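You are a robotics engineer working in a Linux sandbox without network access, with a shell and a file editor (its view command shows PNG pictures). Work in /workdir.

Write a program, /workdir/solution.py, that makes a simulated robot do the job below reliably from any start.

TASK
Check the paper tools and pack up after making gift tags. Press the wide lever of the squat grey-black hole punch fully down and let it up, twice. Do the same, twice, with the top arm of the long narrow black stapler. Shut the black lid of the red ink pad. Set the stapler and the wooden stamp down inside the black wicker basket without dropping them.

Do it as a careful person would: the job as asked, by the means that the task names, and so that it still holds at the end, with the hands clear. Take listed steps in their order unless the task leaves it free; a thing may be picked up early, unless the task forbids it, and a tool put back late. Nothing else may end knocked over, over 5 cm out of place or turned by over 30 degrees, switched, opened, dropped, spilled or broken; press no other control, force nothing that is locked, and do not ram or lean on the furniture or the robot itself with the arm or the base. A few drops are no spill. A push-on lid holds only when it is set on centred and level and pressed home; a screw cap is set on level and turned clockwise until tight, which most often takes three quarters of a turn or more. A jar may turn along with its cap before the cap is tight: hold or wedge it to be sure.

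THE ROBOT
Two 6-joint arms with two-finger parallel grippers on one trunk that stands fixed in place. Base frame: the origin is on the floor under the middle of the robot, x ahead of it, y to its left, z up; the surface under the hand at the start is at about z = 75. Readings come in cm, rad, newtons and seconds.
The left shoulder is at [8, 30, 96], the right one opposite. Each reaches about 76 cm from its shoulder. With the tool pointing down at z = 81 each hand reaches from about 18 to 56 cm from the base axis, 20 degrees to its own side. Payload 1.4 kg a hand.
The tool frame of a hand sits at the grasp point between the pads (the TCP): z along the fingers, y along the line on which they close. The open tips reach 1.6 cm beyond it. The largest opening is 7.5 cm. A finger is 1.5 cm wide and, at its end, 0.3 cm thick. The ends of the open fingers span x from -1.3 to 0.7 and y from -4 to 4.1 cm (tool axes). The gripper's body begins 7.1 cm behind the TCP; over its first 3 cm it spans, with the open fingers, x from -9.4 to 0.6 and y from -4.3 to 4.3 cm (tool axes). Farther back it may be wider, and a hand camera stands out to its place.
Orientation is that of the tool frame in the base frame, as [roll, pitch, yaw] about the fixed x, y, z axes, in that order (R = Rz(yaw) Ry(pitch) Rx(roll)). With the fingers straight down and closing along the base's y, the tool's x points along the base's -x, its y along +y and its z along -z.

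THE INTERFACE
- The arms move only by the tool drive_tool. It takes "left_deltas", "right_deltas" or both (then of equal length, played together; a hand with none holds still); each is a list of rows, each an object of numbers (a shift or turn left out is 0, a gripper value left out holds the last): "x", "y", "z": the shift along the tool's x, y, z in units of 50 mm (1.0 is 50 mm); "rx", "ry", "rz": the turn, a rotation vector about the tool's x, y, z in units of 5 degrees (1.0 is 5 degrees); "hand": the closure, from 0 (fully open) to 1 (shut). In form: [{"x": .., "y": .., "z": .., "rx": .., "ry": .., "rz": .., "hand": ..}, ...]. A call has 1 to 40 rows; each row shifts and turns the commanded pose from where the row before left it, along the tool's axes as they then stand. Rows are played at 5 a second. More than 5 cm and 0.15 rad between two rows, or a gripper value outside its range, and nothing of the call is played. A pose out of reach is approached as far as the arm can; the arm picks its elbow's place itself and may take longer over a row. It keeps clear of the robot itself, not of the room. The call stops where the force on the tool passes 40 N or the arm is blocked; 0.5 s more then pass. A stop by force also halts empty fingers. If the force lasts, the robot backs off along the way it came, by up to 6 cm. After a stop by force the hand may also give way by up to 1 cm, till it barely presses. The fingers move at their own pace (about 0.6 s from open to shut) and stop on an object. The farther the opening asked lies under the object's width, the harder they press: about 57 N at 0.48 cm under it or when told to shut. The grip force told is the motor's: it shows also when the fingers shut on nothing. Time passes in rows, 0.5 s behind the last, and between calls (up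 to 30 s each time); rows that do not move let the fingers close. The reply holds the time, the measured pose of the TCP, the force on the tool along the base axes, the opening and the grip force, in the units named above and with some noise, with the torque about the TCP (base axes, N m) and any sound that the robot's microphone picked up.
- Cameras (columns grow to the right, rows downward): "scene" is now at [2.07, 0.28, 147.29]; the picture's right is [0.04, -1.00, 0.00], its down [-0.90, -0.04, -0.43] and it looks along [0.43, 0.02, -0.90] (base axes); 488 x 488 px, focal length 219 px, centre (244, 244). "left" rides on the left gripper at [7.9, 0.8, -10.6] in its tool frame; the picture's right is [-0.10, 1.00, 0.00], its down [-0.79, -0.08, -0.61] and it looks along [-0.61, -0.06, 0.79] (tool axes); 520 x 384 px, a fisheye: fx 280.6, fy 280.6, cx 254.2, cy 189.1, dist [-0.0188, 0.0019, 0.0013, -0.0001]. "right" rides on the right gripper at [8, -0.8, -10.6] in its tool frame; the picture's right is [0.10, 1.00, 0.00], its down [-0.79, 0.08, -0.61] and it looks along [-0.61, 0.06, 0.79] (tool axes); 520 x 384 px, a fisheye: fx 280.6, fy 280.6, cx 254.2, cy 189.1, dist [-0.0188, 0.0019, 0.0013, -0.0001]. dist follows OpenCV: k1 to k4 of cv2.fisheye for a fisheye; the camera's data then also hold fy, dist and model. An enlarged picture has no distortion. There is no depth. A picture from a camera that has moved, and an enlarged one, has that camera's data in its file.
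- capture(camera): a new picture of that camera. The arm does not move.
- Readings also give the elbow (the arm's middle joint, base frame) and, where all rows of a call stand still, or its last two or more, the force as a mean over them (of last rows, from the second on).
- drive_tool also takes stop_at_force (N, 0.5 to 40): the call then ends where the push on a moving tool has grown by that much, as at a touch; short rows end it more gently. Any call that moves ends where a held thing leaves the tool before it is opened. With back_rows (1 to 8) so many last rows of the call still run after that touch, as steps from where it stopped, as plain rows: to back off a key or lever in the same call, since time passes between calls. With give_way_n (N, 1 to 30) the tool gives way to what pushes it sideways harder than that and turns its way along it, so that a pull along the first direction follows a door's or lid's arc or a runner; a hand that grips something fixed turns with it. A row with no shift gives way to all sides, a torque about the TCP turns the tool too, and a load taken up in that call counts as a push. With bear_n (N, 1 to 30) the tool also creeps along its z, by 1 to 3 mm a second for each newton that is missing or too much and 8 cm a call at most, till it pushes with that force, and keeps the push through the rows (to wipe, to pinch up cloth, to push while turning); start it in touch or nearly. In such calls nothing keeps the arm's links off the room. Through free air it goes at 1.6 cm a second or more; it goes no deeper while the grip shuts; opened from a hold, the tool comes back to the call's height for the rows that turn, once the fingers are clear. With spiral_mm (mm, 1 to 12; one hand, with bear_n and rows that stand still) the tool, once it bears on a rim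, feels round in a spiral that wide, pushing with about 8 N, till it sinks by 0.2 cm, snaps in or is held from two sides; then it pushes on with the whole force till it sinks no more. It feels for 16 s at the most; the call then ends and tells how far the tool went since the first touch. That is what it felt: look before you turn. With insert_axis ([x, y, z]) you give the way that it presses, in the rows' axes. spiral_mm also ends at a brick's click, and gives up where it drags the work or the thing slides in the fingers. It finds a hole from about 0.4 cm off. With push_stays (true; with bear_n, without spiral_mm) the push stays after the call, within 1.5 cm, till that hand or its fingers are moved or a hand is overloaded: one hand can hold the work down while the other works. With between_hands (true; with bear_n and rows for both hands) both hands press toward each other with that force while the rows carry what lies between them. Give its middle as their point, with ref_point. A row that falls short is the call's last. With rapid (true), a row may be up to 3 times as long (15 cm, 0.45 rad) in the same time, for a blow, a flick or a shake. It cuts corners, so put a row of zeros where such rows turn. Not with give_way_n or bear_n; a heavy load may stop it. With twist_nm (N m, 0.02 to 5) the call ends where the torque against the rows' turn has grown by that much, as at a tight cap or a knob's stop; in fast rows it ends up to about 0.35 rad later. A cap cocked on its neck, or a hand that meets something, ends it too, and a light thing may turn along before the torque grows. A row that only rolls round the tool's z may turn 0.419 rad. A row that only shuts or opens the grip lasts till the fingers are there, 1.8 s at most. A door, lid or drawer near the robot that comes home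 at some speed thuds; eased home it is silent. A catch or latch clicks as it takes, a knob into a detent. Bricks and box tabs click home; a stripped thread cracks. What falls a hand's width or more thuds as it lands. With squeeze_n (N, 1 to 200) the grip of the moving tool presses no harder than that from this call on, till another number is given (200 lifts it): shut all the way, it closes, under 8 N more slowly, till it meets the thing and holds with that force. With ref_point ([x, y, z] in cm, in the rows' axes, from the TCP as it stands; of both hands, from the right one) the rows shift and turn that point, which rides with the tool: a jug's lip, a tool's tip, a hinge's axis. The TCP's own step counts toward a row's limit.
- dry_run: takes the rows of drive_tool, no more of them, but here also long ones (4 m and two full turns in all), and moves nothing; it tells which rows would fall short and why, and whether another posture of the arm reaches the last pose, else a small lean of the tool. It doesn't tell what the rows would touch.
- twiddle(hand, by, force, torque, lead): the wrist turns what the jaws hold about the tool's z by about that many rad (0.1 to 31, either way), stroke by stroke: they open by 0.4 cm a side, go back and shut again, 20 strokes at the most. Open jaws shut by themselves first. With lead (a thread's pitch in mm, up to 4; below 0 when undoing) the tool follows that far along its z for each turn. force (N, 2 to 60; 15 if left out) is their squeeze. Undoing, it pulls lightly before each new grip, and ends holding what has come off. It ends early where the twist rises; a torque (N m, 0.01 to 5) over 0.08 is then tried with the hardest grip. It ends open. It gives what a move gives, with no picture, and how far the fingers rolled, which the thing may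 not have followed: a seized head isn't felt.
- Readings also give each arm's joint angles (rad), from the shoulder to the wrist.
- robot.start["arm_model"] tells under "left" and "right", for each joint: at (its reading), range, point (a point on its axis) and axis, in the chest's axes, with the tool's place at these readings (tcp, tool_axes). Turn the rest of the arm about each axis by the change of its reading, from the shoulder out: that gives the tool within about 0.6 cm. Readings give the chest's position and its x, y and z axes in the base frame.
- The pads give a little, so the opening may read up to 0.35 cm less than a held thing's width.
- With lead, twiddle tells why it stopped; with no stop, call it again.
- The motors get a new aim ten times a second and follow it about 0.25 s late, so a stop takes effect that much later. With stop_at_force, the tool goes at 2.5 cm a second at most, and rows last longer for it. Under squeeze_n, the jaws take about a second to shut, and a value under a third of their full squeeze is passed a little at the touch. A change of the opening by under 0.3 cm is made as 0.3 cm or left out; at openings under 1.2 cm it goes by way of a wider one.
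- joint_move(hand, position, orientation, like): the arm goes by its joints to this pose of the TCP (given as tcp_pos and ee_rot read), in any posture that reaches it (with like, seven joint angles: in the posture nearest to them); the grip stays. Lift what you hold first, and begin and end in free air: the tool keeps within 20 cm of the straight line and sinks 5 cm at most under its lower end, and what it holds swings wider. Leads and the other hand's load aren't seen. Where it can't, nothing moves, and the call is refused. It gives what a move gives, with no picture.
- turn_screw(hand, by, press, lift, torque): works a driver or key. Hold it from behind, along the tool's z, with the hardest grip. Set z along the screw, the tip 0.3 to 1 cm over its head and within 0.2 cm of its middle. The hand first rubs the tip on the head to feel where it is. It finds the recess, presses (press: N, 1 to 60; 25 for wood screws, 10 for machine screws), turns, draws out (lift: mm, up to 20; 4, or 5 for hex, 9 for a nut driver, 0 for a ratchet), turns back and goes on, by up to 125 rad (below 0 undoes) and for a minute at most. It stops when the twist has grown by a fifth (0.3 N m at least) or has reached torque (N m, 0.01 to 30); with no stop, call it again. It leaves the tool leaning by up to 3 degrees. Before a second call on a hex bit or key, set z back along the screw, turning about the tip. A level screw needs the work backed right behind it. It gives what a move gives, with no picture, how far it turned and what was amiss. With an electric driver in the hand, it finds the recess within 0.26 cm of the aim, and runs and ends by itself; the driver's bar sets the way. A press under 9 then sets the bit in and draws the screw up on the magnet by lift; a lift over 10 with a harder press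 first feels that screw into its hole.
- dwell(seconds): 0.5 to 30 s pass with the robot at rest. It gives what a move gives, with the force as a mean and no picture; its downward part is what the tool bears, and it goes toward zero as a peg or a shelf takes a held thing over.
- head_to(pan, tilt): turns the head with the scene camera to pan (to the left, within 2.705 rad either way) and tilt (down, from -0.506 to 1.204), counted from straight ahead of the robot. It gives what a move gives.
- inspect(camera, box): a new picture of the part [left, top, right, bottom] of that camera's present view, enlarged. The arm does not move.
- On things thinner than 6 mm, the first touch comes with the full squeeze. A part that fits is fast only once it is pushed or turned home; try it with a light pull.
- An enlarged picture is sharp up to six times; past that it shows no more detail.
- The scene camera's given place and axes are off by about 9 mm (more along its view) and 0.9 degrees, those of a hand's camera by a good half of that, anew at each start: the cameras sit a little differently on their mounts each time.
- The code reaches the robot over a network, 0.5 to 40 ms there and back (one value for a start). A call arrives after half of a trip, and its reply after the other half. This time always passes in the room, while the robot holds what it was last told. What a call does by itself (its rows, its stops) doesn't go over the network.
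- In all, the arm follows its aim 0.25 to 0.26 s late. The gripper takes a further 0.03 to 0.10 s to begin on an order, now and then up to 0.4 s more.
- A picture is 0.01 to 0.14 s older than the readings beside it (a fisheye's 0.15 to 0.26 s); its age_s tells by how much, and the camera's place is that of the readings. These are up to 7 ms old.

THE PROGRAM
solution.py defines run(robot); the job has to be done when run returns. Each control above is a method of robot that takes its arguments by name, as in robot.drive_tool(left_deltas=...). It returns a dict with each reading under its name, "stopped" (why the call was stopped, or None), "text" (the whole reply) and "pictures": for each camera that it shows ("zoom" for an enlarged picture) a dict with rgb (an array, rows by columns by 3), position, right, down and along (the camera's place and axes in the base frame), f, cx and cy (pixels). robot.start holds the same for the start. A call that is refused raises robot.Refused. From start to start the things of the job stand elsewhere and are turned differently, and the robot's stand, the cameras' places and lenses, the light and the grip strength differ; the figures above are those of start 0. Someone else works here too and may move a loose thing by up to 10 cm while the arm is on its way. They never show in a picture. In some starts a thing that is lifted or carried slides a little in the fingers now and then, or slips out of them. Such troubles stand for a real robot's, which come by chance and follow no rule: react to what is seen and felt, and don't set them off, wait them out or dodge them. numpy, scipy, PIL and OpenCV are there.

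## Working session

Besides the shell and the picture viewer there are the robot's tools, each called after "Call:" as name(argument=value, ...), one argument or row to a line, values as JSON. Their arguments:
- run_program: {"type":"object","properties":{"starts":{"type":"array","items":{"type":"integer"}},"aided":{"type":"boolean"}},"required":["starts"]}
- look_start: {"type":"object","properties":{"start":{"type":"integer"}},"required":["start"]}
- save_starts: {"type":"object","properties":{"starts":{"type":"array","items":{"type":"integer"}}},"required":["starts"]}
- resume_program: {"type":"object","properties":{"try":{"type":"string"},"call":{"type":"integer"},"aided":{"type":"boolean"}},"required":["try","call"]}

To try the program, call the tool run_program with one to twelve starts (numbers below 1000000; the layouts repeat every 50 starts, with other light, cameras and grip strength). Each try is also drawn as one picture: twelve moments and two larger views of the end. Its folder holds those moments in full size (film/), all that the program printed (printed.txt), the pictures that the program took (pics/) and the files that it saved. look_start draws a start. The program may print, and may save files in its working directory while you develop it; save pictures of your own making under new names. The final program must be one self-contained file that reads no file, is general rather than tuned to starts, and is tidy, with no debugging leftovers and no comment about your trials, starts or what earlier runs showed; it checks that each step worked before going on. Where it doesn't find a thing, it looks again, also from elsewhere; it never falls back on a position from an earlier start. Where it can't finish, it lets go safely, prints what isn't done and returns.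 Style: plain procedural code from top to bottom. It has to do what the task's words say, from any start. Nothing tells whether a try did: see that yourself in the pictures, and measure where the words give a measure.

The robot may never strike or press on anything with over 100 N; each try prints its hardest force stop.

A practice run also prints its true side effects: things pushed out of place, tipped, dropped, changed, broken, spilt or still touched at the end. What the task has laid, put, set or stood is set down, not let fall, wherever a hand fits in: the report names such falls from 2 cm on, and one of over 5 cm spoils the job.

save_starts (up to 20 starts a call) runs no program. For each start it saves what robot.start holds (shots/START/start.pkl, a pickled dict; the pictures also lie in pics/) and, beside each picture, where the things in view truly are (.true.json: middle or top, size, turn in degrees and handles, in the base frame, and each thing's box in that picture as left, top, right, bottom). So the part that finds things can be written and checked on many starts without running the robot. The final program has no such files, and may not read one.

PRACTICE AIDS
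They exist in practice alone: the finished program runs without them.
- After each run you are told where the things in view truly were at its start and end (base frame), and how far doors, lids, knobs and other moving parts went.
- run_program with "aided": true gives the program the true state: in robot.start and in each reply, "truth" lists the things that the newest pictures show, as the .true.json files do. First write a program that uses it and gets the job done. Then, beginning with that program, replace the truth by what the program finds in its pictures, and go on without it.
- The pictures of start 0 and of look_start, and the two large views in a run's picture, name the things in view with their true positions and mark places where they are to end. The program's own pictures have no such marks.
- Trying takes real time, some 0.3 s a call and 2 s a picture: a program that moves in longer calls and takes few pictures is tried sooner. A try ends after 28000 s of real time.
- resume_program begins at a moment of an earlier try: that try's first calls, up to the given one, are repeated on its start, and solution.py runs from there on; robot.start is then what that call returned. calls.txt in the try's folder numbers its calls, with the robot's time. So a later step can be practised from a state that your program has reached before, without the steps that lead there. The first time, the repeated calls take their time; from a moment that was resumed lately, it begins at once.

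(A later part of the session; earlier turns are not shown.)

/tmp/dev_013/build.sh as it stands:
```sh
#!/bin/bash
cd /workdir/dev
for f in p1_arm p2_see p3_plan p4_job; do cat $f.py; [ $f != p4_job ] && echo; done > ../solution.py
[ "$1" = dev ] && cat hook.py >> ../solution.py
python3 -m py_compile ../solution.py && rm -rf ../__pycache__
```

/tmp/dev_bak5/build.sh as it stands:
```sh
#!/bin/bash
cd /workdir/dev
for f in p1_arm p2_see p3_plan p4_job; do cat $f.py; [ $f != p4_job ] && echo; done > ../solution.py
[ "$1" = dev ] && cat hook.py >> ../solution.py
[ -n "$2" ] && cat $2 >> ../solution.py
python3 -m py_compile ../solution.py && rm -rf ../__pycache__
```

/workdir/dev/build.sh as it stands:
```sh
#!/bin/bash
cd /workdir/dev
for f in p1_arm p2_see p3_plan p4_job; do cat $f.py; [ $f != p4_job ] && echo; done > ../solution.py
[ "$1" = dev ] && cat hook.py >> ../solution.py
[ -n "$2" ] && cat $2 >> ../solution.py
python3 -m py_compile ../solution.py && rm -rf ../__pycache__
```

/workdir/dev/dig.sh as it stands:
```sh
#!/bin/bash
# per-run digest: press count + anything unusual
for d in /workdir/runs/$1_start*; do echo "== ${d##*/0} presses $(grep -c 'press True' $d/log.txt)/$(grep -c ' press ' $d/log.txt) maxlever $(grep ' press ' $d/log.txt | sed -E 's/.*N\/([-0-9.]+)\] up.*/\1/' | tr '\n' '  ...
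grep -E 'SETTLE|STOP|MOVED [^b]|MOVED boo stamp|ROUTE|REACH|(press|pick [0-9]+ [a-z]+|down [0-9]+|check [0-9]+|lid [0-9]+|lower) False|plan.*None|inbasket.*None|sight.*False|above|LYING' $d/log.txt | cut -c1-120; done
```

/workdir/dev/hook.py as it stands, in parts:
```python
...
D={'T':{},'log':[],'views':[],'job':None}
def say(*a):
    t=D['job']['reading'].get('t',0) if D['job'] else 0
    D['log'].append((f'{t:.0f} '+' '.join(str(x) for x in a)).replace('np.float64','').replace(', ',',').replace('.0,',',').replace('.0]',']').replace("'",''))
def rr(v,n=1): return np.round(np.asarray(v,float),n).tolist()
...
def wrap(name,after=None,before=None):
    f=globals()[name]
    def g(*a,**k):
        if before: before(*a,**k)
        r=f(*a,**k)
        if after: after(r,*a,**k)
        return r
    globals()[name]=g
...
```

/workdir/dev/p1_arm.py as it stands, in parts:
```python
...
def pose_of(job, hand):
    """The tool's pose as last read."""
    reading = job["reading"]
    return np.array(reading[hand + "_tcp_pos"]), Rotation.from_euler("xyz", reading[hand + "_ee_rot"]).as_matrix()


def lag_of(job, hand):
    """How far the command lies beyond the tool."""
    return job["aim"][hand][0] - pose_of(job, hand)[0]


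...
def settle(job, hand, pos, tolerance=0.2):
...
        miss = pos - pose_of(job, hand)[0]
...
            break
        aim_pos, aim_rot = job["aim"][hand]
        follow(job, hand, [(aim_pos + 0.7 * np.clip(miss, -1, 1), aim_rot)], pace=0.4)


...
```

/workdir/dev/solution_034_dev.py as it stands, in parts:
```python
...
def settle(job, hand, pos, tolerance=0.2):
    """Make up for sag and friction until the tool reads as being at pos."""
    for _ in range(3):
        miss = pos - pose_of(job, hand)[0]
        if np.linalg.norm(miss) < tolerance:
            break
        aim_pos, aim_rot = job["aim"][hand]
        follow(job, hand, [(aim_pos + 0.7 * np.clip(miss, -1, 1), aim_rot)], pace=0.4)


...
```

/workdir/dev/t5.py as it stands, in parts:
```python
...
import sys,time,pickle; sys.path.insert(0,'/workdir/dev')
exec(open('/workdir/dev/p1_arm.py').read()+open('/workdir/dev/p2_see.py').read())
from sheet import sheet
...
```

Call:
resume_program(
  try="034_start201",
  call=169,
)

```text
start 201: the program ran to its end; ended at 359 s after 0 calls; force stops 0; side effects: none; picture: runs/037_start201/film.png
truly, at the start (base frame, cm): hole punch lever middle [48.0, -10.0, 80.8], turned to -0.0 degrees (shut 0.0, open 16.0); stapler arm middle [57.8, 8.6, 79.1], turned to -0.0 degrees (shut 0.0, open 9.0); ink pad lid middle [66.9, -14.0, 79.4], turned to 100.0 degrees (shut 0.0, open 180.0); stapler middle [57.7, 8.6, 76.6], turned 20.0 degrees; boo basket middle [54.1, 39.1, 84.6], turned 69.0 degrees; boo stamp middle [70.1, -1.7, 78.6], turned 71.0 degrees; hole punch middle [47.0, -10.0, 76.9], turned 90.0 degrees; ink pad middle [62.0, -14.0, 75.7], turned -90.0 degrees; pouch of peanut butter cups middle [75.5, -32.5, 84.7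], turned -112.0 degrees; tumbler lid middle [73.5, -51.5, 92.0], turned -80.0 degrees; halloween tumbler middle [73.5, -51.5, 83.6], turned -80.0 degrees; straw middle [65.8, -60.0, 75.4], turned -87.0 degrees
truly, at the end (base frame, cm): hole punch lever middle [48.0, -10.0, 80.8], turned to -0.0 degrees (shut 0.0, open 16.0); stapler arm middle [53.9, 43.9, 79.7], turned to -0.0 degrees (shut 0.0, open 9.0); ink pad lid middle [61.8, -14.1, 76.7], turned to -0.0 degrees (shut 0.0, open 180.0); stapler middle [53.8, 43.8, 77.2], turned 65.0 degrees; boo basket middle [54.2, 39.2, 84.6], turned 69.0 degrees; boo stamp middle [70.1, -1.7, 78.6], turned 71.0 degrees; black bath bomb box middle [84.8, 5.2, 80.4], turned -79.0 degrees; ink pad middle [61.8, -14.1, 75.7], turned -90.0 degrees; bath bomb box flap middle [87.3, -7.2, 80.3], turned to 0.0 degrees (shut 0.0, open 150.0); hole punch middle [47.0, -10.0, 76.9], turned 90.0 degrees; navy box lid middle [95.6, 6.6, 86.2], turned -78.0 degrees; candy corn plush toy middle [85.3, 9.2, 89.4]; pouch of peanut butter cups middle [75.5, -32.5, 84.7], turned -112.0 degrees; wooden gift tag middle [50.0, 70.0, 75.2], turned -90.0 degrees
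truly, parts that move: hole punch lever turns from 0 (shut) to 16 (open) degrees: -0 at the start, -0 to 16 on the way, -0 at the end; stapler arm turns from 0 (shut) to 9 (open) degrees: -0 at the start, -0 to 9 on the way, -0 at the end; ink pad lid turns from 0 (shut) to 180 (open) degrees: 100 at the start, -0 to 100 on the way, -0 at the end; bath bomb box flap turns from 0 (shut) to 150 (open) degrees: 0 at the start, 0 to 0 on the way, 0 at the end
[70.16, -0.46, 83.08] [-14.2, -8.4, 1.8] [0.506, 1.339, 0.0, 0.609, 0.176, 2.012, 0.466]
```

Call:
resume_program(
  try="034_start201",
  call=170,
)

```text
start 201: the program ran to its end; ended at 360 s after 0 calls; force stops 0; side effects: none; picture: runs/038_start201/film.png
truly, at the start (base frame, cm): hole punch lever middle [48.0, -10.0, 80.8], turned to -0.0 degrees (shut 0.0, open 16.0); stapler arm middle [57.8, 8.6, 79.1], turned to -0.0 degrees (shut 0.0, open 9.0); ink pad lid middle [66.9, -14.0, 79.4], turned to 100.0 degrees (shut 0.0, open 180.0); stapler middle [57.7, 8.6, 76.6], turned 20.0 degrees; boo basket middle [54.1, 39.1, 84.6], turned 69.0 degrees; boo stamp middle [70.1, -1.7, 78.6], turned 71.0 degrees; hole punch middle [47.0, -10.0, 76.9], turned 90.0 degrees; ink pad middle [62.0, -14.0, 75.7], turned -90.0 degrees; pouch of peanut butter cups middle [75.5, -32.5, 84.7], turned -112.0 degrees; tumbler lid middle [73.5, -51.5, 92.0], turned -80.0 degrees; halloween tumbler middle [73.5, -51.5, 83.6], turned -80.0 degrees; straw middle [65.8, -60.0, 75.4], turned -87.0 degrees
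truly, at the end (base frame, cm): hole punch lever middle [48.0, -10.0, 80.8], turned to -0.0 degrees (shut 0.0, open 16.0); stapler arm middle [53.9, 43.9, 79.7], turned to -0.0 degrees (shut 0.0, open 9.0); ink pad lid middle [61.8, -14.1, 76.7], turned to -0.0 degrees (shut 0.0, open 180.0); stapler middle [53.8, 43.8, 77.2], turned 65.0 degrees; boo basket middle [54.2, 39.2, 84.6], turned 69.0 degrees; boo stamp middle [70.1, -1.7, 78.6], turned 71.0 degrees; ink pad middle [61.8, -14.1, 75.7], turned -90.0 degrees; black bath bomb box middle [84.8, 5.2, 80.4], turned -79.0 degrees; bath bomb box flap middle [87.3, -7.2, 80.3], turned to 0.0 degrees (shut 0.0, open 150.0); hole punch middle [47.0, -10.0, 76.9], turned 90.0 degrees; navy gift box middle [95.6, 6.6, 81.6], turned -78.0 degrees; navy box lid middle [95.6, 6.6, 86.2], turned -78.0 degrees; candy corn plush toy middle [85.3, 9.2, 89.4]; pouch of peanut butter cups middle [75.5, -32.5, 84.7], turned -112.0 degrees; wooden gift tag middle [50.0, 70.0, 75.2], turned -90.0 degrees
truly, parts that move: hole punch lever turns from 0 (shut) to 16 (open) degrees: -0 at the start, -0 to -0 on the way, -0 at the end; stapler arm turns from 0 (shut) to 9 (open) degrees: -0 at the start, -0 to -0 on the way, -0 at the end; ink pad lid turns from 0 (shut) to 180 (open) degrees: 100 at the start, -0 to 100 on the way, -0 at the end; bath bomb box flap turns from 0 (shut) to 150 (open) degrees: 0 at the start, 0 to 0 on the way, 0 at the end
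[69.51, -0.83, 80.69] [8.0, 4.2, -1.9] [0.506, 1.353, 0.0, 0.649, 0.159, 2.012, 0.466]
```

Call:
resume_program(
  try="034_start201",
  call=171,
)

```text
start 201: the program ran to its end; ended at 361 s after 0 calls; force stops 0; side effects: none; picture: runs/039_start201/film.png
truly, at the start (base frame, cm): hole punch lever middle [48.0, -10.0, 80.8], turned to -0.0 degrees (shut 0.0, open 16.0); stapler arm middle [57.8, 8.6, 79.1], turned to -0.0 degrees (shut 0.0, open 9.0); ink pad lid middle [66.9, -14.0, 79.4], turned to 100.0 degrees (shut 0.0, open 180.0); stapler middle [57.7, 8.6, 76.6], turned 20.0 degrees; boo basket middle [54.1, 39.1, 84.6], turned 69.0 degrees; boo stamp middle [70.1, -1.7, 78.6], turned 71.0 degrees; hole punch middle [47.0, -10.0, 76.9], turned 90.0 degrees; ink pad middle [62.0, -14.0, 75.7], turned -90.0 degrees; pouch of peanut butter cups middle [75.5, -32.5, 84.7], turned -112.0 degrees; tumbler lid middle [73.5, -51.5, 92.0], turned -80.0 degrees; halloween tumbler middle [73.5, -51.5, 83.6], turned -80.0 degrees; straw middle [65.8, -60.0, 75.4], turned -87.0 degrees
truly, at the end (base frame, cm): hole punch lever middle [48.0, -10.0, 80.8], turned to -0.0 degrees (shut 0.0, open 16.0); stapler arm middle [53.9, 43.9, 79.7], turned to -0.0 degrees (shut 0.0, open 9.0); ink pad lid middle [61.8, -14.1, 76.7], turned to -0.0 degrees (shut 0.0, open 180.0); stapler middle [53.8, 43.8, 77.2], turned 65.0 degrees; boo basket middle [54.2, 39.2, 84.6], turned 69.0 degrees; boo stamp middle [70.1, -1.7, 78.6], turned 71.0 degrees; ink pad middle [61.8, -14.1, 75.7], turned -90.0 degrees; black bath bomb box middle [84.8, 5.2, 80.4], turned -79.0 degrees; bath bomb box flap middle [87.3, -7.2, 80.3], turned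 to 0.0 degrees (shut 0.0, open 150.0); hole punch middle [47.0, -10.0, 76.9], turned 90.0 degrees; navy gift box middle [95.6, 6.6, 81.6], turned -78.0 degrees; navy box lid middle [95.6, 6.6, 86.2], turned -78.0 degrees; candy corn plush toy middle [85.3, 9.2, 89.4]; pouch of peanut butter cups middle [75.5, -32.5, 84.7], turned -112.0 degrees; wooden gift tag middle [50.0, 70.0, 75.2], turned -90.0 degrees
truly, parts that move: hole punch lever turns from 0 (shut) to 16 (open) degrees: -0 at the start, -0 to -0 on the way, -0 at the end; stapler arm turns from 0 (shut) to 9 (open) degrees: -0 at the start, -0 to -0 on the way, -0 at the end; ink pad lid turns from 0 (shut) to 180 (open) degrees: 100 at the start, -0 to 100 on the way, -0 at the end; bath bomb box flap turns from 0 (shut) to 150 (open) degrees: 0 at the start, 0 to 0 on the way, 0 at the end
[69.46, -0.89, 80.83] [1.0, 0.2, -2.7] [0.506, 1.346, 0.0, 0.658, 0.159, 2.012, 0.466]
```

```bash
cd /workdir; dev/build.sh; wc -l solution.py
```

```text
1518 solution.py
```

```bash
cd /workdir; python3 - <<'E'
p='dev/p1_arm.py'; s=open(p).read()
old='''    """Make up for sag and friction until the tool reads as being at pos."""
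    for _ in range(3):
        miss = pos - pose_of(job, hand)[0]
        if np.linalg.norm(miss) < tolerance:
            break
'''
new='''    """Make up for sag and friction until the tool reads as being at pos. A stretched arm follows
    unevenly, so a wide miss gets further tries, unless the tool is held back by something."""
    for allowed in [tolerance] * 3 + [0.9] * 3:
        miss = pos - pose_of(job, hand)[0]
        if np.linalg.norm(miss) < allowed or allowed > tolerance and np.linalg.norm(lag_of(job, hand)) > 4:
            break
'''
print(s.count(old), 'further tries' in s)
open(p,'w').write(s.replace(old,new))
E
grep -q "wrap('settle'" dev/hook.py || cat >> dev/hook.py <<'E'
def _st(r,job,h,p,*a):
    m=p-pose_of(job,h)[0]
    if np.linalg.norm(m)>0.7 or D['n']-D['s0']>3: say('  SETTLE',D['n'],D['n']-D['s0'],rr(m),rr(lag_of(job,h)))
wrap('settle',_st,lambda *a:D.update(s0=D['n']))
E
sed -i 's/STOP|MOVED/SETTLE|STOP|MOVED/' dev/dig.sh; dev/build.sh dev; grep -n -A8 '^def settle' solution.py
grep -h ' plan .*stamp' -H runs/0{24,25,31,32,34}_start*/log.txt | awk -F'[:,]' '$4>=50{print $1,$3,$4}' | sed 's/runs.//; s/.log.txt//' | sort -u | head -30
```

```text
1 False
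206:def settle(job, hand, pos, tolerance=0.2):
207-    """Make up for sag and friction until the tool reads as being at pos. A stretched arm follows
208-    unevenly, so a wide miss gets further tries, unless the tool is held back by something."""
209-    for allowed in [tolerance] * 3 + [0.9] * 3:
210-        miss = pos - pose_of(job, hand)[0]
211-        if np.linalg.norm(miss) < allowed or allowed > tolerance and np.linalg.norm(lag_of(job, hand)) > 4:
212-            break
213-        aim_pos, aim_rot = job["aim"][hand]
214-        follow(job, hand, [(aim_pos + 0.7 * np.clip(miss, -1, 1), aim_rot)], pace=0.4)
024_start1 (11.7) 60
024_start26 (12.0) 54
024_start28 (14.4) 55
025_start51 (11.5) 60
025_start56 (13.1) 59
025_start64 (13.4) 50
025_start72 (6.4) 50
025_start76 (12.4) 54
031_start16 (12.9) 50
031_start18 (4.9) 50
031_start31 (5.8) 54
031_start37 (14.8) 52
031_start39 (11.0) 50
031_start89 (10.8) 50
032_start120 (8.5) 50
032_start70 (9.1) 50
032_start80 (11.1) 50
032_start85 (15.5) 60
034_start201 (12.4) 59
034_start201 (14.2) 60
034_start202 (13.3) 50
034_start204 (14.3) 59
034_start206 (15.8) 60
034_start214 (13.5) 60
034_start226 (12.2) 54
```

Call:
run_program(
  starts=[251,301,254,256,264,285,278,287],
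  aided=true,
)

```text
start 251: the program ran to its end; ended at 471 s after 223 calls; force stops 0; side effects: none; picture: runs/040_start251/film.png
truly, at the start (base frame, cm): hole punch lever middle [48.0, -10.0, 80.8], turned to -0.0 degrees (shut 0.0, open 16.0); stapler arm middle [57.8, 8.6, 79.1], turned to -0.0 degrees (shut 0.0, open 9.0); ink pad lid middle [66.9, -14.0, 79.4], turned to 100.0 degrees (shut 0.0, open 180.0); stapler middle [57.7, 8.6, 76.6], turned 20.0 degrees; boo basket middle [54.1, 39.1, 84.6], turned 69.0 degrees; boo stamp middle [70.1, -1.7, 78.6], turned 71.0 degrees; hole punch middle [47.0, -10.0, 76.9], turned 90.0 degrees; ink pad middle [62.0, -14.0, 75.7], turned -90.0 degrees; pouch of peanut butter cups middle [75.5, -32.5, 84.7], turned -112.0 degrees; tumbler lid middle [73.5, -51.5, 92.0], turned -80.0 degrees; halloween tumbler middle [73.5, -51.5, 83.6], turned -80.0 degrees; straw middle [65.8, -60.0, 75.4], turned -87.0 degrees
truly, at the end (base frame, cm): hole punch lever middle [48.0, -10.0, 80.8], turned to -0.0 degrees (shut 0.0, open 16.0); stapler arm middle [53.9, 43.5, 79.7], turned to -0.0 degrees (shut 0.0, open 9.0); ink pad lid middle [61.5, -14.2, 76.7], turned to -0.0 degrees (shut 0.0, open 180.0); stapler middle [53.9, 43.3, 77.2], turned 79.0 degrees; boo basket middle [54.2, 39.2, 84.6], turned 69.0 degrees; boo stamp middle [55.0, 30.0, 79.2], turned -62.0 degrees; wooden gift tag middle [50.0, 70.0, 75.2], turned -90.0 degrees
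truly, parts that move: hole punch lever turns from 0 (shut) to 16 (open) degrees: -0 at the start, -0 to 16 on the way, -0 at the end; stapler arm turns from 0 (shut) to 9 (open) degrees: -0 at the start, -0 to 9 on the way, -0 at the end; ink pad lid turns from 0 (shut) to 180 (open) degrees: 100 at the start, -0 to 100 on the way, -0 at the end; bath bomb box flap turns from 0 (shut) to 150 (open) degrees: 0 at the start, 0 to 0 on the way, 0 at the end
All done.

start 301: the program ran to its end; ended at 448 s after 219 calls; force stops 0; side effects: none; picture: runs/040_start301/film.png
truly, at the start (base frame, cm): hole punch lever middle [48.0, -10.0, 80.8], turned to -0.0 degrees (shut 0.0, open 16.0); stapler arm middle [57.8, 8.6, 79.1], turned to -0.0 degrees (shut 0.0, open 9.0); ink pad lid middle [66.9, -14.0, 79.4], turned to 100.0 degrees (shut 0.0, open 180.0); stapler middle [57.7, 8.6, 76.6], turned 20.0 degrees; boo basket middle [54.1, 39.1, 84.6], turned 69.0 degrees; boo stamp middle [70.1, -1.7, 78.6], turned 71.0 degrees; hole punch middle [47.0, -10.0, 76.9], turned 90.0 degrees; ink pad middle [62.0, -14.0, 75.7], turned -90.0 degrees; pouch of peanut butter cups middle [75.5, -32.5, 84.7], turned -112.0 degrees; tumbler lid middle [73.5, -51.5, 92.0], turned -80.0 degrees; halloween tumbler middle [73.5, -51.5, 83.6], turned -80.0 degrees; straw middle [65.8, -60.0, 75.4], turned -87.0 degrees
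truly, at the end (base frame, cm): hole punch lever middle [48.0, -10.0, 80.8], turned to -0.0 degrees (shut 0.0, open 16.0); stapler arm middle [54.8, 43.3, 79.7], turned to -0.0 degrees (shut 0.0, open 9.0); ink pad lid middle [61.8, -14.1, 76.7], turned to -0.0 degrees (shut 0.0, open 180.0); stapler middle [54.7, 43.2, 77.2], turned 50.0 degrees; boo basket middle [54.3, 39.2, 84.6], turned 69.0 degrees; boo stamp middle [55.7, 32.0, 79.2], turned 11.0 degrees; wooden gift tag middle [50.0, 70.0, 75.2], turned -90.0 degrees
truly, parts that move: hole punch lever turns from 0 (shut) to 16 (open) degrees: -0 at the start, -0 to 16 on the way, -0 at the end; stapler arm turns from 0 (shut) to 9 (open) degrees: -0 at the start, -0 to 9 on the way, -0 at the end; ink pad lid turns from 0 (shut) to 180 (open) degrees: 100 at the start, -0 to 100 on the way, -0 at the end; bath bomb box flap turns from 0 (shut) to 150 (open) degrees: 0 at the start, 0 to 0 on the way, 0 at the end
All done.

start 254: the program ran to its end; ended at 493 s after 245 calls; force stops 0; side effects: none; picture: runs/040_start254/film.png
truly, at the start (base frame, cm): hole punch lever middle [48.0, -15.0, 80.8], turned to -0.0 degrees (shut 0.0, open 16.0); stapler arm middle [50.0, -0.3, 79.1], turned to -0.0 degrees (shut 0.0, open 9.0); ink pad lid middle [66.9, -19.0, 79.4], turned to 100.0 degrees (shut 0.0, open 180.0); stapler middle [49.9, -0.2, 76.6], turned -66.0 degrees; boo basket middle [52.4, 25.9, 84.6], turned 5.0 degrees; boo stamp middle [71.2, 6.3, 78.6], turned -101.0 degrees; hole punch middle [47.0, -15.0, 76.9], turned 90.0 degrees; ink pad middle [62.0, -19.0, 75.7], turned -90.0 degrees; pouch of peanut butter cups middle [75.5, -37.5, 84.7], turned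 -112.0 degrees; wooden gift tag middle [50.0, 65.0, 75.2], turned -90.0 degrees; tumbler lid middle [73.5, -56.5, 92.0], turned -80.0 degrees; halloween tumbler middle [73.5, -56.5, 83.6], turned -80.0 degrees
truly, at the end (base frame, cm): hole punch lever middle [48.0, -15.0, 80.8], turned to -0.0 degrees (shut 0.0, open 16.0); stapler arm middle [56.8, 25.5, 79.7], turned to -0.0 degrees (shut 0.0, open 9.0); ink pad lid middle [61.9, -19.0, 76.7], turned to -0.0 degrees (shut 0.0, open 180.0); stapler middle [57.0, 25.5, 77.2], turned -171.0 degrees; boo basket middle [52.6, 25.9, 84.6], turned 5.0 degrees; boo stamp middle [44.6, 29.2, 79.2], turned 170.0 degrees; wooden gift tag middle [50.0, 65.0, 75.2], turned -90.0 degrees
truly, parts that move: hole punch lever turns from 0 (shut) to 16 (open) degrees: -0 at the start, -0 to 16 on the way, -0 at the end; stapler arm turns from 0 (shut) to 9 (open) degrees: -0 at the start, -0 to 9 on the way, -0 at the end; ink pad lid turns from 0 (shut) to 180 (open) degrees: 100 at the start, -0 to 100 on the way, -0 at the end; bath bomb box flap turns from 0 (shut) to 150 (open) degrees: 0 at the start, 0 to 0 on the way, 0 at the end
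All done.

start 256: the program ran to its end; ended at 398 s after 194 calls; force stops 0; side effects: none; picture: runs/040_start256/film.png
truly, at the start (base frame, cm): hole punch lever middle [48.0, -15.0, 80.8], turned to -0.0 degrees (shut 0.0, open 16.0); stapler arm middle [43.9, -1.0, 79.1], turned to -0.0 degrees (shut 0.0, open 9.0); ink pad lid middle [66.9, -19.0, 79.4], turned to 100.0 degrees (shut 0.0, open 180.0); stapler middle [43.8, -1.0, 76.6], turned 7.0 degrees; boo basket middle [53.7, 33.5, 84.6], turned -11.0 degrees; boo stamp middle [70.7, 0.0, 78.6], turned 180.0 degrees; hole punch middle [47.0, -15.0, 76.9], turned 90.0 degrees; ink pad middle [62.0, -19.0, 75.7], turned -90.0 degrees; pouch of peanut butter cups middle [75.5, -37.5, 84.7], turned -112.0 degrees; wooden gift tag middle [50.0, 65.0, 75.2], turned -90.0 degrees; halloween tumbler middle [73.5, -56.5, 83.6], turned -80.0 degrees; tumbler lid middle [73.5, -56.5, 92.0], turned -80.0 degrees
truly, at the end (base frame, cm): hole punch lever middle [48.0, -15.0, 80.8], turned to -0.0 degrees (shut 0.0, open 16.0); stapler arm middle [57.7, 31.4, 79.7], turned to -0.0 degrees (shut 0.0, open 9.0); ink pad lid middle [61.9, -19.0, 76.7], turned to -0.0 degrees (shut 0.0, open 180.0); stapler middle [57.6, 31.5, 77.2], turned -23.0 degrees; boo basket middle [54.0, 33.5, 84.6], turned -11.0 degrees; boo stamp middle [44.3, 32.5, 79.2], turned -74.0 degrees; wooden gift tag middle [50.0, 65.0, 75.2], turned -90.0 degrees
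truly, parts that move: hole punch lever turns from 0 (shut) to 16 (open) degrees: -0 at the start, -0 to 16 on the way, -0 at the end; stapler arm turns from 0 (shut) to 9 (open) degrees: -0 at the start, -0 to 9 on the way, -0 at the end; ink pad lid turns from 0 (shut) to 180 (open) degrees: 100 at the start, 0 to 100 on the way, -0 at the end; bath bomb box flap turns from 0 (shut) to 150 (open) degrees: 0 at the start, 0 to 0 on the way, 0 at the end
All done.

start 264: the program ran to its end; ended at 338 s after 171 calls; force stops 0; side effects: none; picture: runs/040_start264/film.png
truly, at the start (base frame, cm): hole punch lever middle [48.0, -15.0, 80.8], turned to -0.0 degrees (shut 0.0, open 16.0); stapler arm middle [50.7, -2.1, 79.1], turned to -0.0 degrees (shut 0.0, open 9.0); ink pad lid middle [66.9, -19.0, 79.4], turned to 100.0 degrees (shut 0.0, open 180.0); stapler middle [50.8, -2.1, 76.6], turned 174.0 degrees; boo basket middle [57.4, 32.0, 84.6], turned 82.0 degrees; boo stamp middle [69.8, 5.5, 78.6], turned 46.0 degrees; hole punch middle [47.0, -15.0, 76.9], turned 90.0 degrees; ink pad middle [62.0, -19.0, 75.7], turned -90.0 degrees; pouch of peanut butter cups middle [75.5, -37.5, 84.7], turned -112.0 degrees; wooden gift tag middle [50.0, 65.0, 75.2], turned -90.0 degrees; tumbler lid middle [73.5, -56.5, 92.0], turned -80.0 degrees; halloween tumbler middle [73.5, -56.5, 83.6], turned -80.0 degrees
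truly, at the end (base frame, cm): hole punch lever middle [48.0, -15.0, 80.8], turned to -0.0 degrees (shut 0.0, open 16.0); stapler arm middle [55.2, 35.6, 79.7], turned to -0.0 degrees (shut 0.0, open 9.0); ink pad lid middle [61.9, -19.0, 76.7], turned to -0.0 degrees (shut 0.0, open 180.0); stapler middle [55.2, 35.7, 77.2], turned -96.0 degrees; boo basket middle [57.4, 32.0, 84.6], turned 82.0 degrees; boo stamp middle [64.1, 31.0, 79.2], turned 77.0 degrees; wooden gift tag middle [50.0, 65.0, 75.2], turned -90.0 degrees
truly, parts that move: hole punch lever turns from 0 (shut) to 16 (open) degrees: -0 at the start, -0 to 16 on the way, -0 at the end; stapler arm turns from 0 (shut) to 9 (open) degrees: -0 at the start, -0 to 9 on the way, -0 at the end; ink pad lid turns from 0 (shut) to 180 (open) degrees: 100 at the start, -0 to 100 on the way, -0 at the end; bath bomb box flap turns from 0 (shut) to 150 (open) degrees: 0 at the start, 0 to 0 on the way, 0 at the end
All done.

start 285: the program ran to its end; ended at 439 s after 203 calls; force stops 0; side effects: none; picture: runs/040_start285/film.png
truly, at the start (base frame, cm): hole punch lever middle [48.0, -15.0, 80.8], turned to -0.0 degrees (shut 0.0, open 16.0); stapler arm middle [42.6, 0.7, 79.1], turned to -0.0 degrees (shut 0.0, open 9.0); ink pad lid middle [66.9, -19.0, 79.4], turned to 100.0 degrees (shut 0.0, open 180.0); stapler middle [42.7, 0.8, 76.6], turned -112.0 degrees; boo basket middle [60.0, 25.0, 84.6], turned 0.0 degrees; boo stamp middle [66.6, 6.4, 78.6], turned 61.0 degrees; hole punch middle [47.0, -15.0, 76.9], turned 90.0 degrees; ink pad middle [62.0, -19.0, 75.7], turned -90.0 degrees; pouch of peanut butter cups middle [75.5, -37.5, 84.7], turned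 -112.0 degrees; wooden gift tag middle [50.0, 65.0, 75.2], turned -90.0 degrees; tumbler lid middle [73.5, -56.5, 92.0], turned -80.0 degrees; halloween tumbler middle [73.5, -56.5, 83.6], turned -80.0 degrees
truly, at the end (base frame, cm): hole punch lever middle [48.0, -15.0, 80.8], turned to -0.0 degrees (shut 0.0, open 16.0); stapler arm middle [58.3, 24.9, 79.7], turned to -0.0 degrees (shut 0.0, open 9.0); ink pad lid middle [61.9, -19.0, 76.7], turned to -0.0 degrees (shut 0.0, open 180.0); stapler middle [58.4, 24.9, 77.2], turned 144.0 degrees; boo basket middle [60.0, 25.0, 84.6], turned 0.0 degrees; boo stamp middle [66.7, 28.9, 79.2], turned 47.0 degrees; wooden gift tag middle [50.0, 65.0, 75.2], turned -90.0 degrees
truly, parts that move: hole punch lever turns from 0 (shut) to 16 (open) degrees: -0 at the start, -0 to 16 on the way, -0 at the end; stapler arm turns from 0 (shut) to 9 (open) degrees: -0 at the start, -0 to 9 on the way, -0 at the end; ink pad lid turns from 0 (shut) to 180 (open) degrees: 100 at the start, -0 to 100 on the way, -0 at the end; bath bomb box flap turns from 0 (shut) to 150 (open) degrees: 0 at the start, 0 to 0 on the way, 0 at the end
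All done.

start 278: the program ran to its end; ended at 338 s after 165 calls; force stops 0; side effects: none; picture: runs/040_start278/film.png
truly, at the start (base frame, cm): hole punch lever middle [43.0, -20.0, 80.8], turned to -0.0 degrees (shut 0.0, open 16.0); stapler arm middle [40.9, -3.3, 79.1], turned to -0.0 degrees (shut 0.0, open 9.0); ink pad lid middle [61.9, -24.0, 79.4], turned to 100.0 degrees (shut 0.0, open 180.0); stapler middle [40.8, -3.2, 76.6], turned -24.0 degrees; boo basket middle [55.0, 20.0, 84.6], turned 0.0 degrees; boo stamp middle [57.7, 2.2, 78.6], turned -152.0 degrees; hole punch middle [42.0, -20.0, 76.9], turned 90.0 degrees; ink pad middle [57.0, -24.0, 75.7], turned -90.0 degrees; wooden gift tag middle [45.0, 60.0, 75.2], turned -90.0 degrees; pouch of peanut butter cups middle [70.5, -42.5, 84.7], turned -112.0 degrees; wooden gift tag middle [65.0, 60.0, 75.2], turned -90.0 degrees; tumbler lid middle [68.5, -61.5, 92.0], turned -80.0 degrees; halloween tumbler middle [68.5, -61.5, 83.6], turned -80.0 degrees
truly, at the end (base frame, cm): hole punch lever middle [43.0, -20.0, 80.8], turned to -0.0 degrees (shut 0.0, open 16.0); stapler arm middle [59.3, 20.7, 79.7], turned to -0.0 degrees (shut 0.0, open 9.0); ink pad lid middle [56.9, -24.0, 76.7], turned to -0.0 degrees (shut 0.0, open 180.0); stapler middle [59.1, 20.8, 77.2], turned -9.0 degrees; boo basket middle [55.3, 19.9, 84.6], turned 0.0 degrees; boo stamp middle [45.6, 15.0, 79.2], turned 59.0 degrees; wooden gift tag middle [45.0, 60.0, 75.2], turned -90.0 degrees; hole punch middle [42.0, -20.0, 76.9], turned 90.0 degrees; tumbler lid middle [68.5, -61.5, 92.0], turned -80.0 degrees; ink pad middle [56.9, -24.0, 75.7], turned -90.0 degrees; halloween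 tumbler middle [68.5, -61.5, 83.6], turned -80.0 degrees
truly, parts that move: hole punch lever turns from 0 (shut) to 16 (open) degrees: -0 at the start, -0 to 16 on the way, -0 at the end; stapler arm turns from 0 (shut) to 9 (open) degrees: -0 at the start, -0 to 9 on the way, -0 at the end; ink pad lid turns from 0 (shut) to 180 (open) degrees: 100 at the start, -0 to 100 on the way, -0 at the end; bath bomb box flap turns from 0 (shut) to 150 (open) degrees: 0 at the start, 0 to 0 on the way, 0 at the end
All done.

start 287: the program ran to its end; ended at 408 s after 213 calls; force stops 0; side effects: none; picture: runs/040_start287/film.png
truly, at the start (base frame, cm): hole punch lever middle [43.0, -20.0, 80.8], turned to -0.0 degrees (shut 0.0, open 16.0); stapler arm middle [39.0, -5.5, 79.1], turned to -0.0 degrees (shut 0.0, open 9.0); ink pad lid middle [61.9, -24.0, 79.4], turned to 100.0 degrees (shut 0.0, open 180.0); stapler middle [39.1, -5.4, 76.6], turned -143.0 degrees; boo basket middle [55.0, 20.0, 84.6], turned 0.0 degrees; boo stamp middle [64.1, 1.2, 78.6], turned -130.0 degrees; hole punch middle [42.0, -20.0, 76.9], turned 90.0 degrees; ink pad middle [57.0, -24.0, 75.7], turned -90.0 degrees; wooden gift tag middle [45.0, 60.0, 75.2], turned -90.0 degrees; pouch of peanut butter cups middle [70.5, -42.5, 84.7], turned -112.0 degrees; wooden gift tag middle [65.0, 60.0, 75.2], turned -90.0 degrees; tumbler lid middle [68.5, -61.5, 92.0], turned -80.0 degrees; halloween tumbler middle [68.5, -61.5, 83.6], turned -80.0 degrees
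truly, at the end (base frame, cm): hole punch lever middle [43.0, -20.0, 80.8], turned to -0.0 degrees (shut 0.0, open 16.0); stapler arm middle [60.1, 22.6, 79.7], turned to -0.0 degrees (shut 0.0, open 9.0); ink pad lid middle [56.9, -24.0, 76.7], turned to -0.0 degrees (shut 0.0, open 180.0); stapler middle [60.2, 22.6, 77.2], turned -173.0 degrees; boo basket middle [55.6, 20.0, 84.6], turned 0.0 degrees; boo stamp middle [50.3, 16.7, 79.2], turned 169.0 degrees; wooden gift tag middle [45.0, 60.0, 75.2], turned -90.0 degrees; hole punch middle [42.0, -20.0, 76.9], turned 90.0 degrees; tumbler lid middle [68.5, -61.5, 92.0], turned -80.0 degrees; halloween tumbler middle [68.5, -61.5, 83.6], turned -80.0 degrees
truly, parts that move: hole punch lever turns from 0 (shut) to 16 (open) degrees: -0 at the start, -0 to 16 on the way, -0 at the end; stapler arm turns from 0 (shut) to 9 (open) degrees: -0 at the start, -0 to 9 on the way, -0 at the end; ink pad lid turns from 0 (shut) to 180 (open) degrees: 100 at the start, -0 to 100 on the way, -0 at the end; bath bomb box flap turns from 0 (shut) to 150 (open) degrees: 0 at the start, 0 to 0 on the way, 0 at the end
All done.
```

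```bash
cd /workdir; dev/dig.sh 040 2>&1 | cut -c1-170; cat runs/040_start*/log.txt | grep ' lower ' | sed -E 's/.*lower (True|False) \[([^]]*)\].*/\2/' | awk -F, '{print $3}' | sort -n | tr '\n' ' '
```

```text
== 40_start251 presses 4/4 maxlever 3.5 16.0 9.0 9.0  minsight 0.72 mingap 4.3 1.7 4.6 
53   STOP 40 stopped in row 5 (right hand): the arm was blocked (hand on something outside); the commanded pose is now t
== 40_start254 presses 4/4 maxlever 16.0 16.0 9.0 9.0  minsight 0.8 mingap 3.4 4.5 1.5 4.6 
== 40_start256 presses 4/4 maxlever 16.0 16.0 9.0 9.0  minsight 0.82 mingap 3.6 3.6 4.3 
== 40_start264 presses 4/4 maxlever 16.0 16.0 0.4 0.5  minsight 0.79 mingap 4.4 4.6 
108   STOP 65 stopped in row 6 (right hand): the arm was blocked (hand on something outside); the commanded pose is now 
126   STOP 77 stopped in row 6 (right hand): the arm was blocked (hand on something outside); the commanded pose is now 
== 40_start278 presses 4/4 maxlever 16.0 16.0 9.0 9.0  minsight 0.83 mingap 4.4 4.6 
== 40_start285 presses 4/4 maxlever 16.0 16.0 9.0 9.0  minsight 0.8 mingap 4.1 3.0 4.9 
355   insp stamp[33.2,-58]-90LYING 0.35 
== 40_start287 presses 4/4 maxlever 16.0 16.0 9.0 9.0  minsight 0.74 mingap 3.6 4.4 4.3 
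== 40_start301 presses 4/4 maxlever 3.2 16.0 9.0 9.0  minsight 0.65 mingap 4.6 2.7 4.4 
51   STOP 38 stopped in row 5 (right hand): the arm was blocked (hand on something outside); the commanded pose is now t
-0.2 -0.1 0 0.2 0.3 0.4 0.4 0.4 0.5 0.5 0.5 0.5 0.5 0.5 0.6 0.6 0.6 0.7 0.7 0.8 0.9 1.7 2.3 
```

```bash
cd /workdir; dev/build.sh; awk 'length>120' solution.py | wc -l; grep -n -i -E 'hook|truth|pickle|open\(|imwrite|start [0-9]|debug|todo' solution.py; python3 - <<'E'
import ast,re
src=open('/workdir/solution.py').read(); t=ast.parse(src)
names=[n.name for n in t.body if isinstance(n,ast.FunctionDef)]
for n in t.body:
    if isinstance(n,ast.Assign):
        names+= [x.id for tg in n.targets for x in ast.walk(tg) if isinstance(x,ast.Name)]
print('unused:',[n for n in names if len(re.findall(r'\b'+n+r'\b',src))<2])
for f in t.body:
    if isinstance(f,ast.FunctionDef):
        st={x.id for x in ast.walk(f) if isinstance(x,ast.Name) and isinstance(x.ctx,ast.Store)}|{a.arg for a in f.args.args}
        ld={x.id for x in ast.walk(f) if isinstance(x,ast.Name) and isinstance(x.ctx,ast.Load)}
        if st-ld-{'_'}: print(f.name, st-ld-{'_'})
print(len(src.splitlines()), src.count('print('))
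E
md5sum solution.py; tail -20 solution.py
```

```text
0
unused: []
1519 1
5899d2875310dd0441a01e61ee9c468f  solution.py


# ---------------------------------------------------------------- the job

def run(robot):
    job = {"robot": robot, "reading": robot.start, "things": {}, "packed": {}, "fell_in": [], "were_stopped": set(),
           "load": {hand: NO_LOAD for hand in HANDS}, "mount": {hand: (0.2, np.zeros(3)) for hand in HANDS},
           "head_error": np.zeros(3), "head_misses": {hand: [] for hand in HANDS},
           "poor_looks": {hand: [] for hand in HANDS}}
    job["aim"] = {hand: pose_of(job, hand) for hand in HANDS}
    steps = [("press the hole punch twice", work_lever, PUNCH), ("press the stapler twice", work_lever, STAPLER),
             ("shut the ink pad", shut_lid, PAD), ("set the stapler in the basket", pack, STAPLER),
             ("set the stamp in the basket", pack, STAMP)]
    get_ready(job)
    while steps and steps[0][1](job, steps[0][2]):
        steps.pop(0)
    withdraw(job)
    undone = [f"set the {name} down gently (it fell into the basket)" for name in job["fell_in"]]
    undone += [step[0] for step in steps]
    print("Not done: " + "; ".join(undone) if undone else "All done.")
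```

```bash
cd /workdir; for s in 251 264 301; do grep ' press ' runs/040_start$s/log.txt | sed -E 's/[0-9.]+\/(-?[0-9]+N)\//\1:/g' | cut -c1-130; done; cp solution.py dev/solution_041.py
```

```text
58 press True 6.4 [10N:7.6,16N:13.0,20N:15.9,23N:16.0,26N:16.0,7N:3.5] up -0.0 -0.0
79 press True 6.4 [12N:8.5,17N:14.3,21N:16.0,24N:16.0] up -0.0 -0.0
128 press True 4.66 [13N:4.9,17N:8.3,21N:9.0,26N:9.0] up -0.0 -0.0
147 press True 4.66 [13N:5.0,17N:8.3,21N:9.0] up -0.0 -0.0
52 press True 5.47 [14N:7.4,19N:11.9,23N:15.4,25N:16.0] up -0.0 -0.0
72 press True 5.47 [14N:7.9,18N:12.4,24N:16.0,25N:16.0] up -0.0 -0.0
112 press True 4.25 [14N:4.6,19N:7.7,24N:9.0,7N:0.4] up -0.0 -0.0
131 press True 4.25 [16N:4.8,19N:7.8,23N:9.0,6N:0.5] up -0.0 -0.0
56 press True 6.32 [11N:6.7,17N:10.1,20N:12.7,24N:15.1,27N:16.0,7N:3.2] up -0.0 -0.0
79 press True 6.32 [12N:7.6,19N:11.7,22N:14.3,26N:16.0,29N:16.0] up -0.0 -0.0
122 press True 4.65 [14N:5.4,18N:9.0,22N:9.0] up -0.0 -0.0
142 press True 4.65 [14N:6.1,19N:9.0,23N:9.0] up -0.0 -0.0
```

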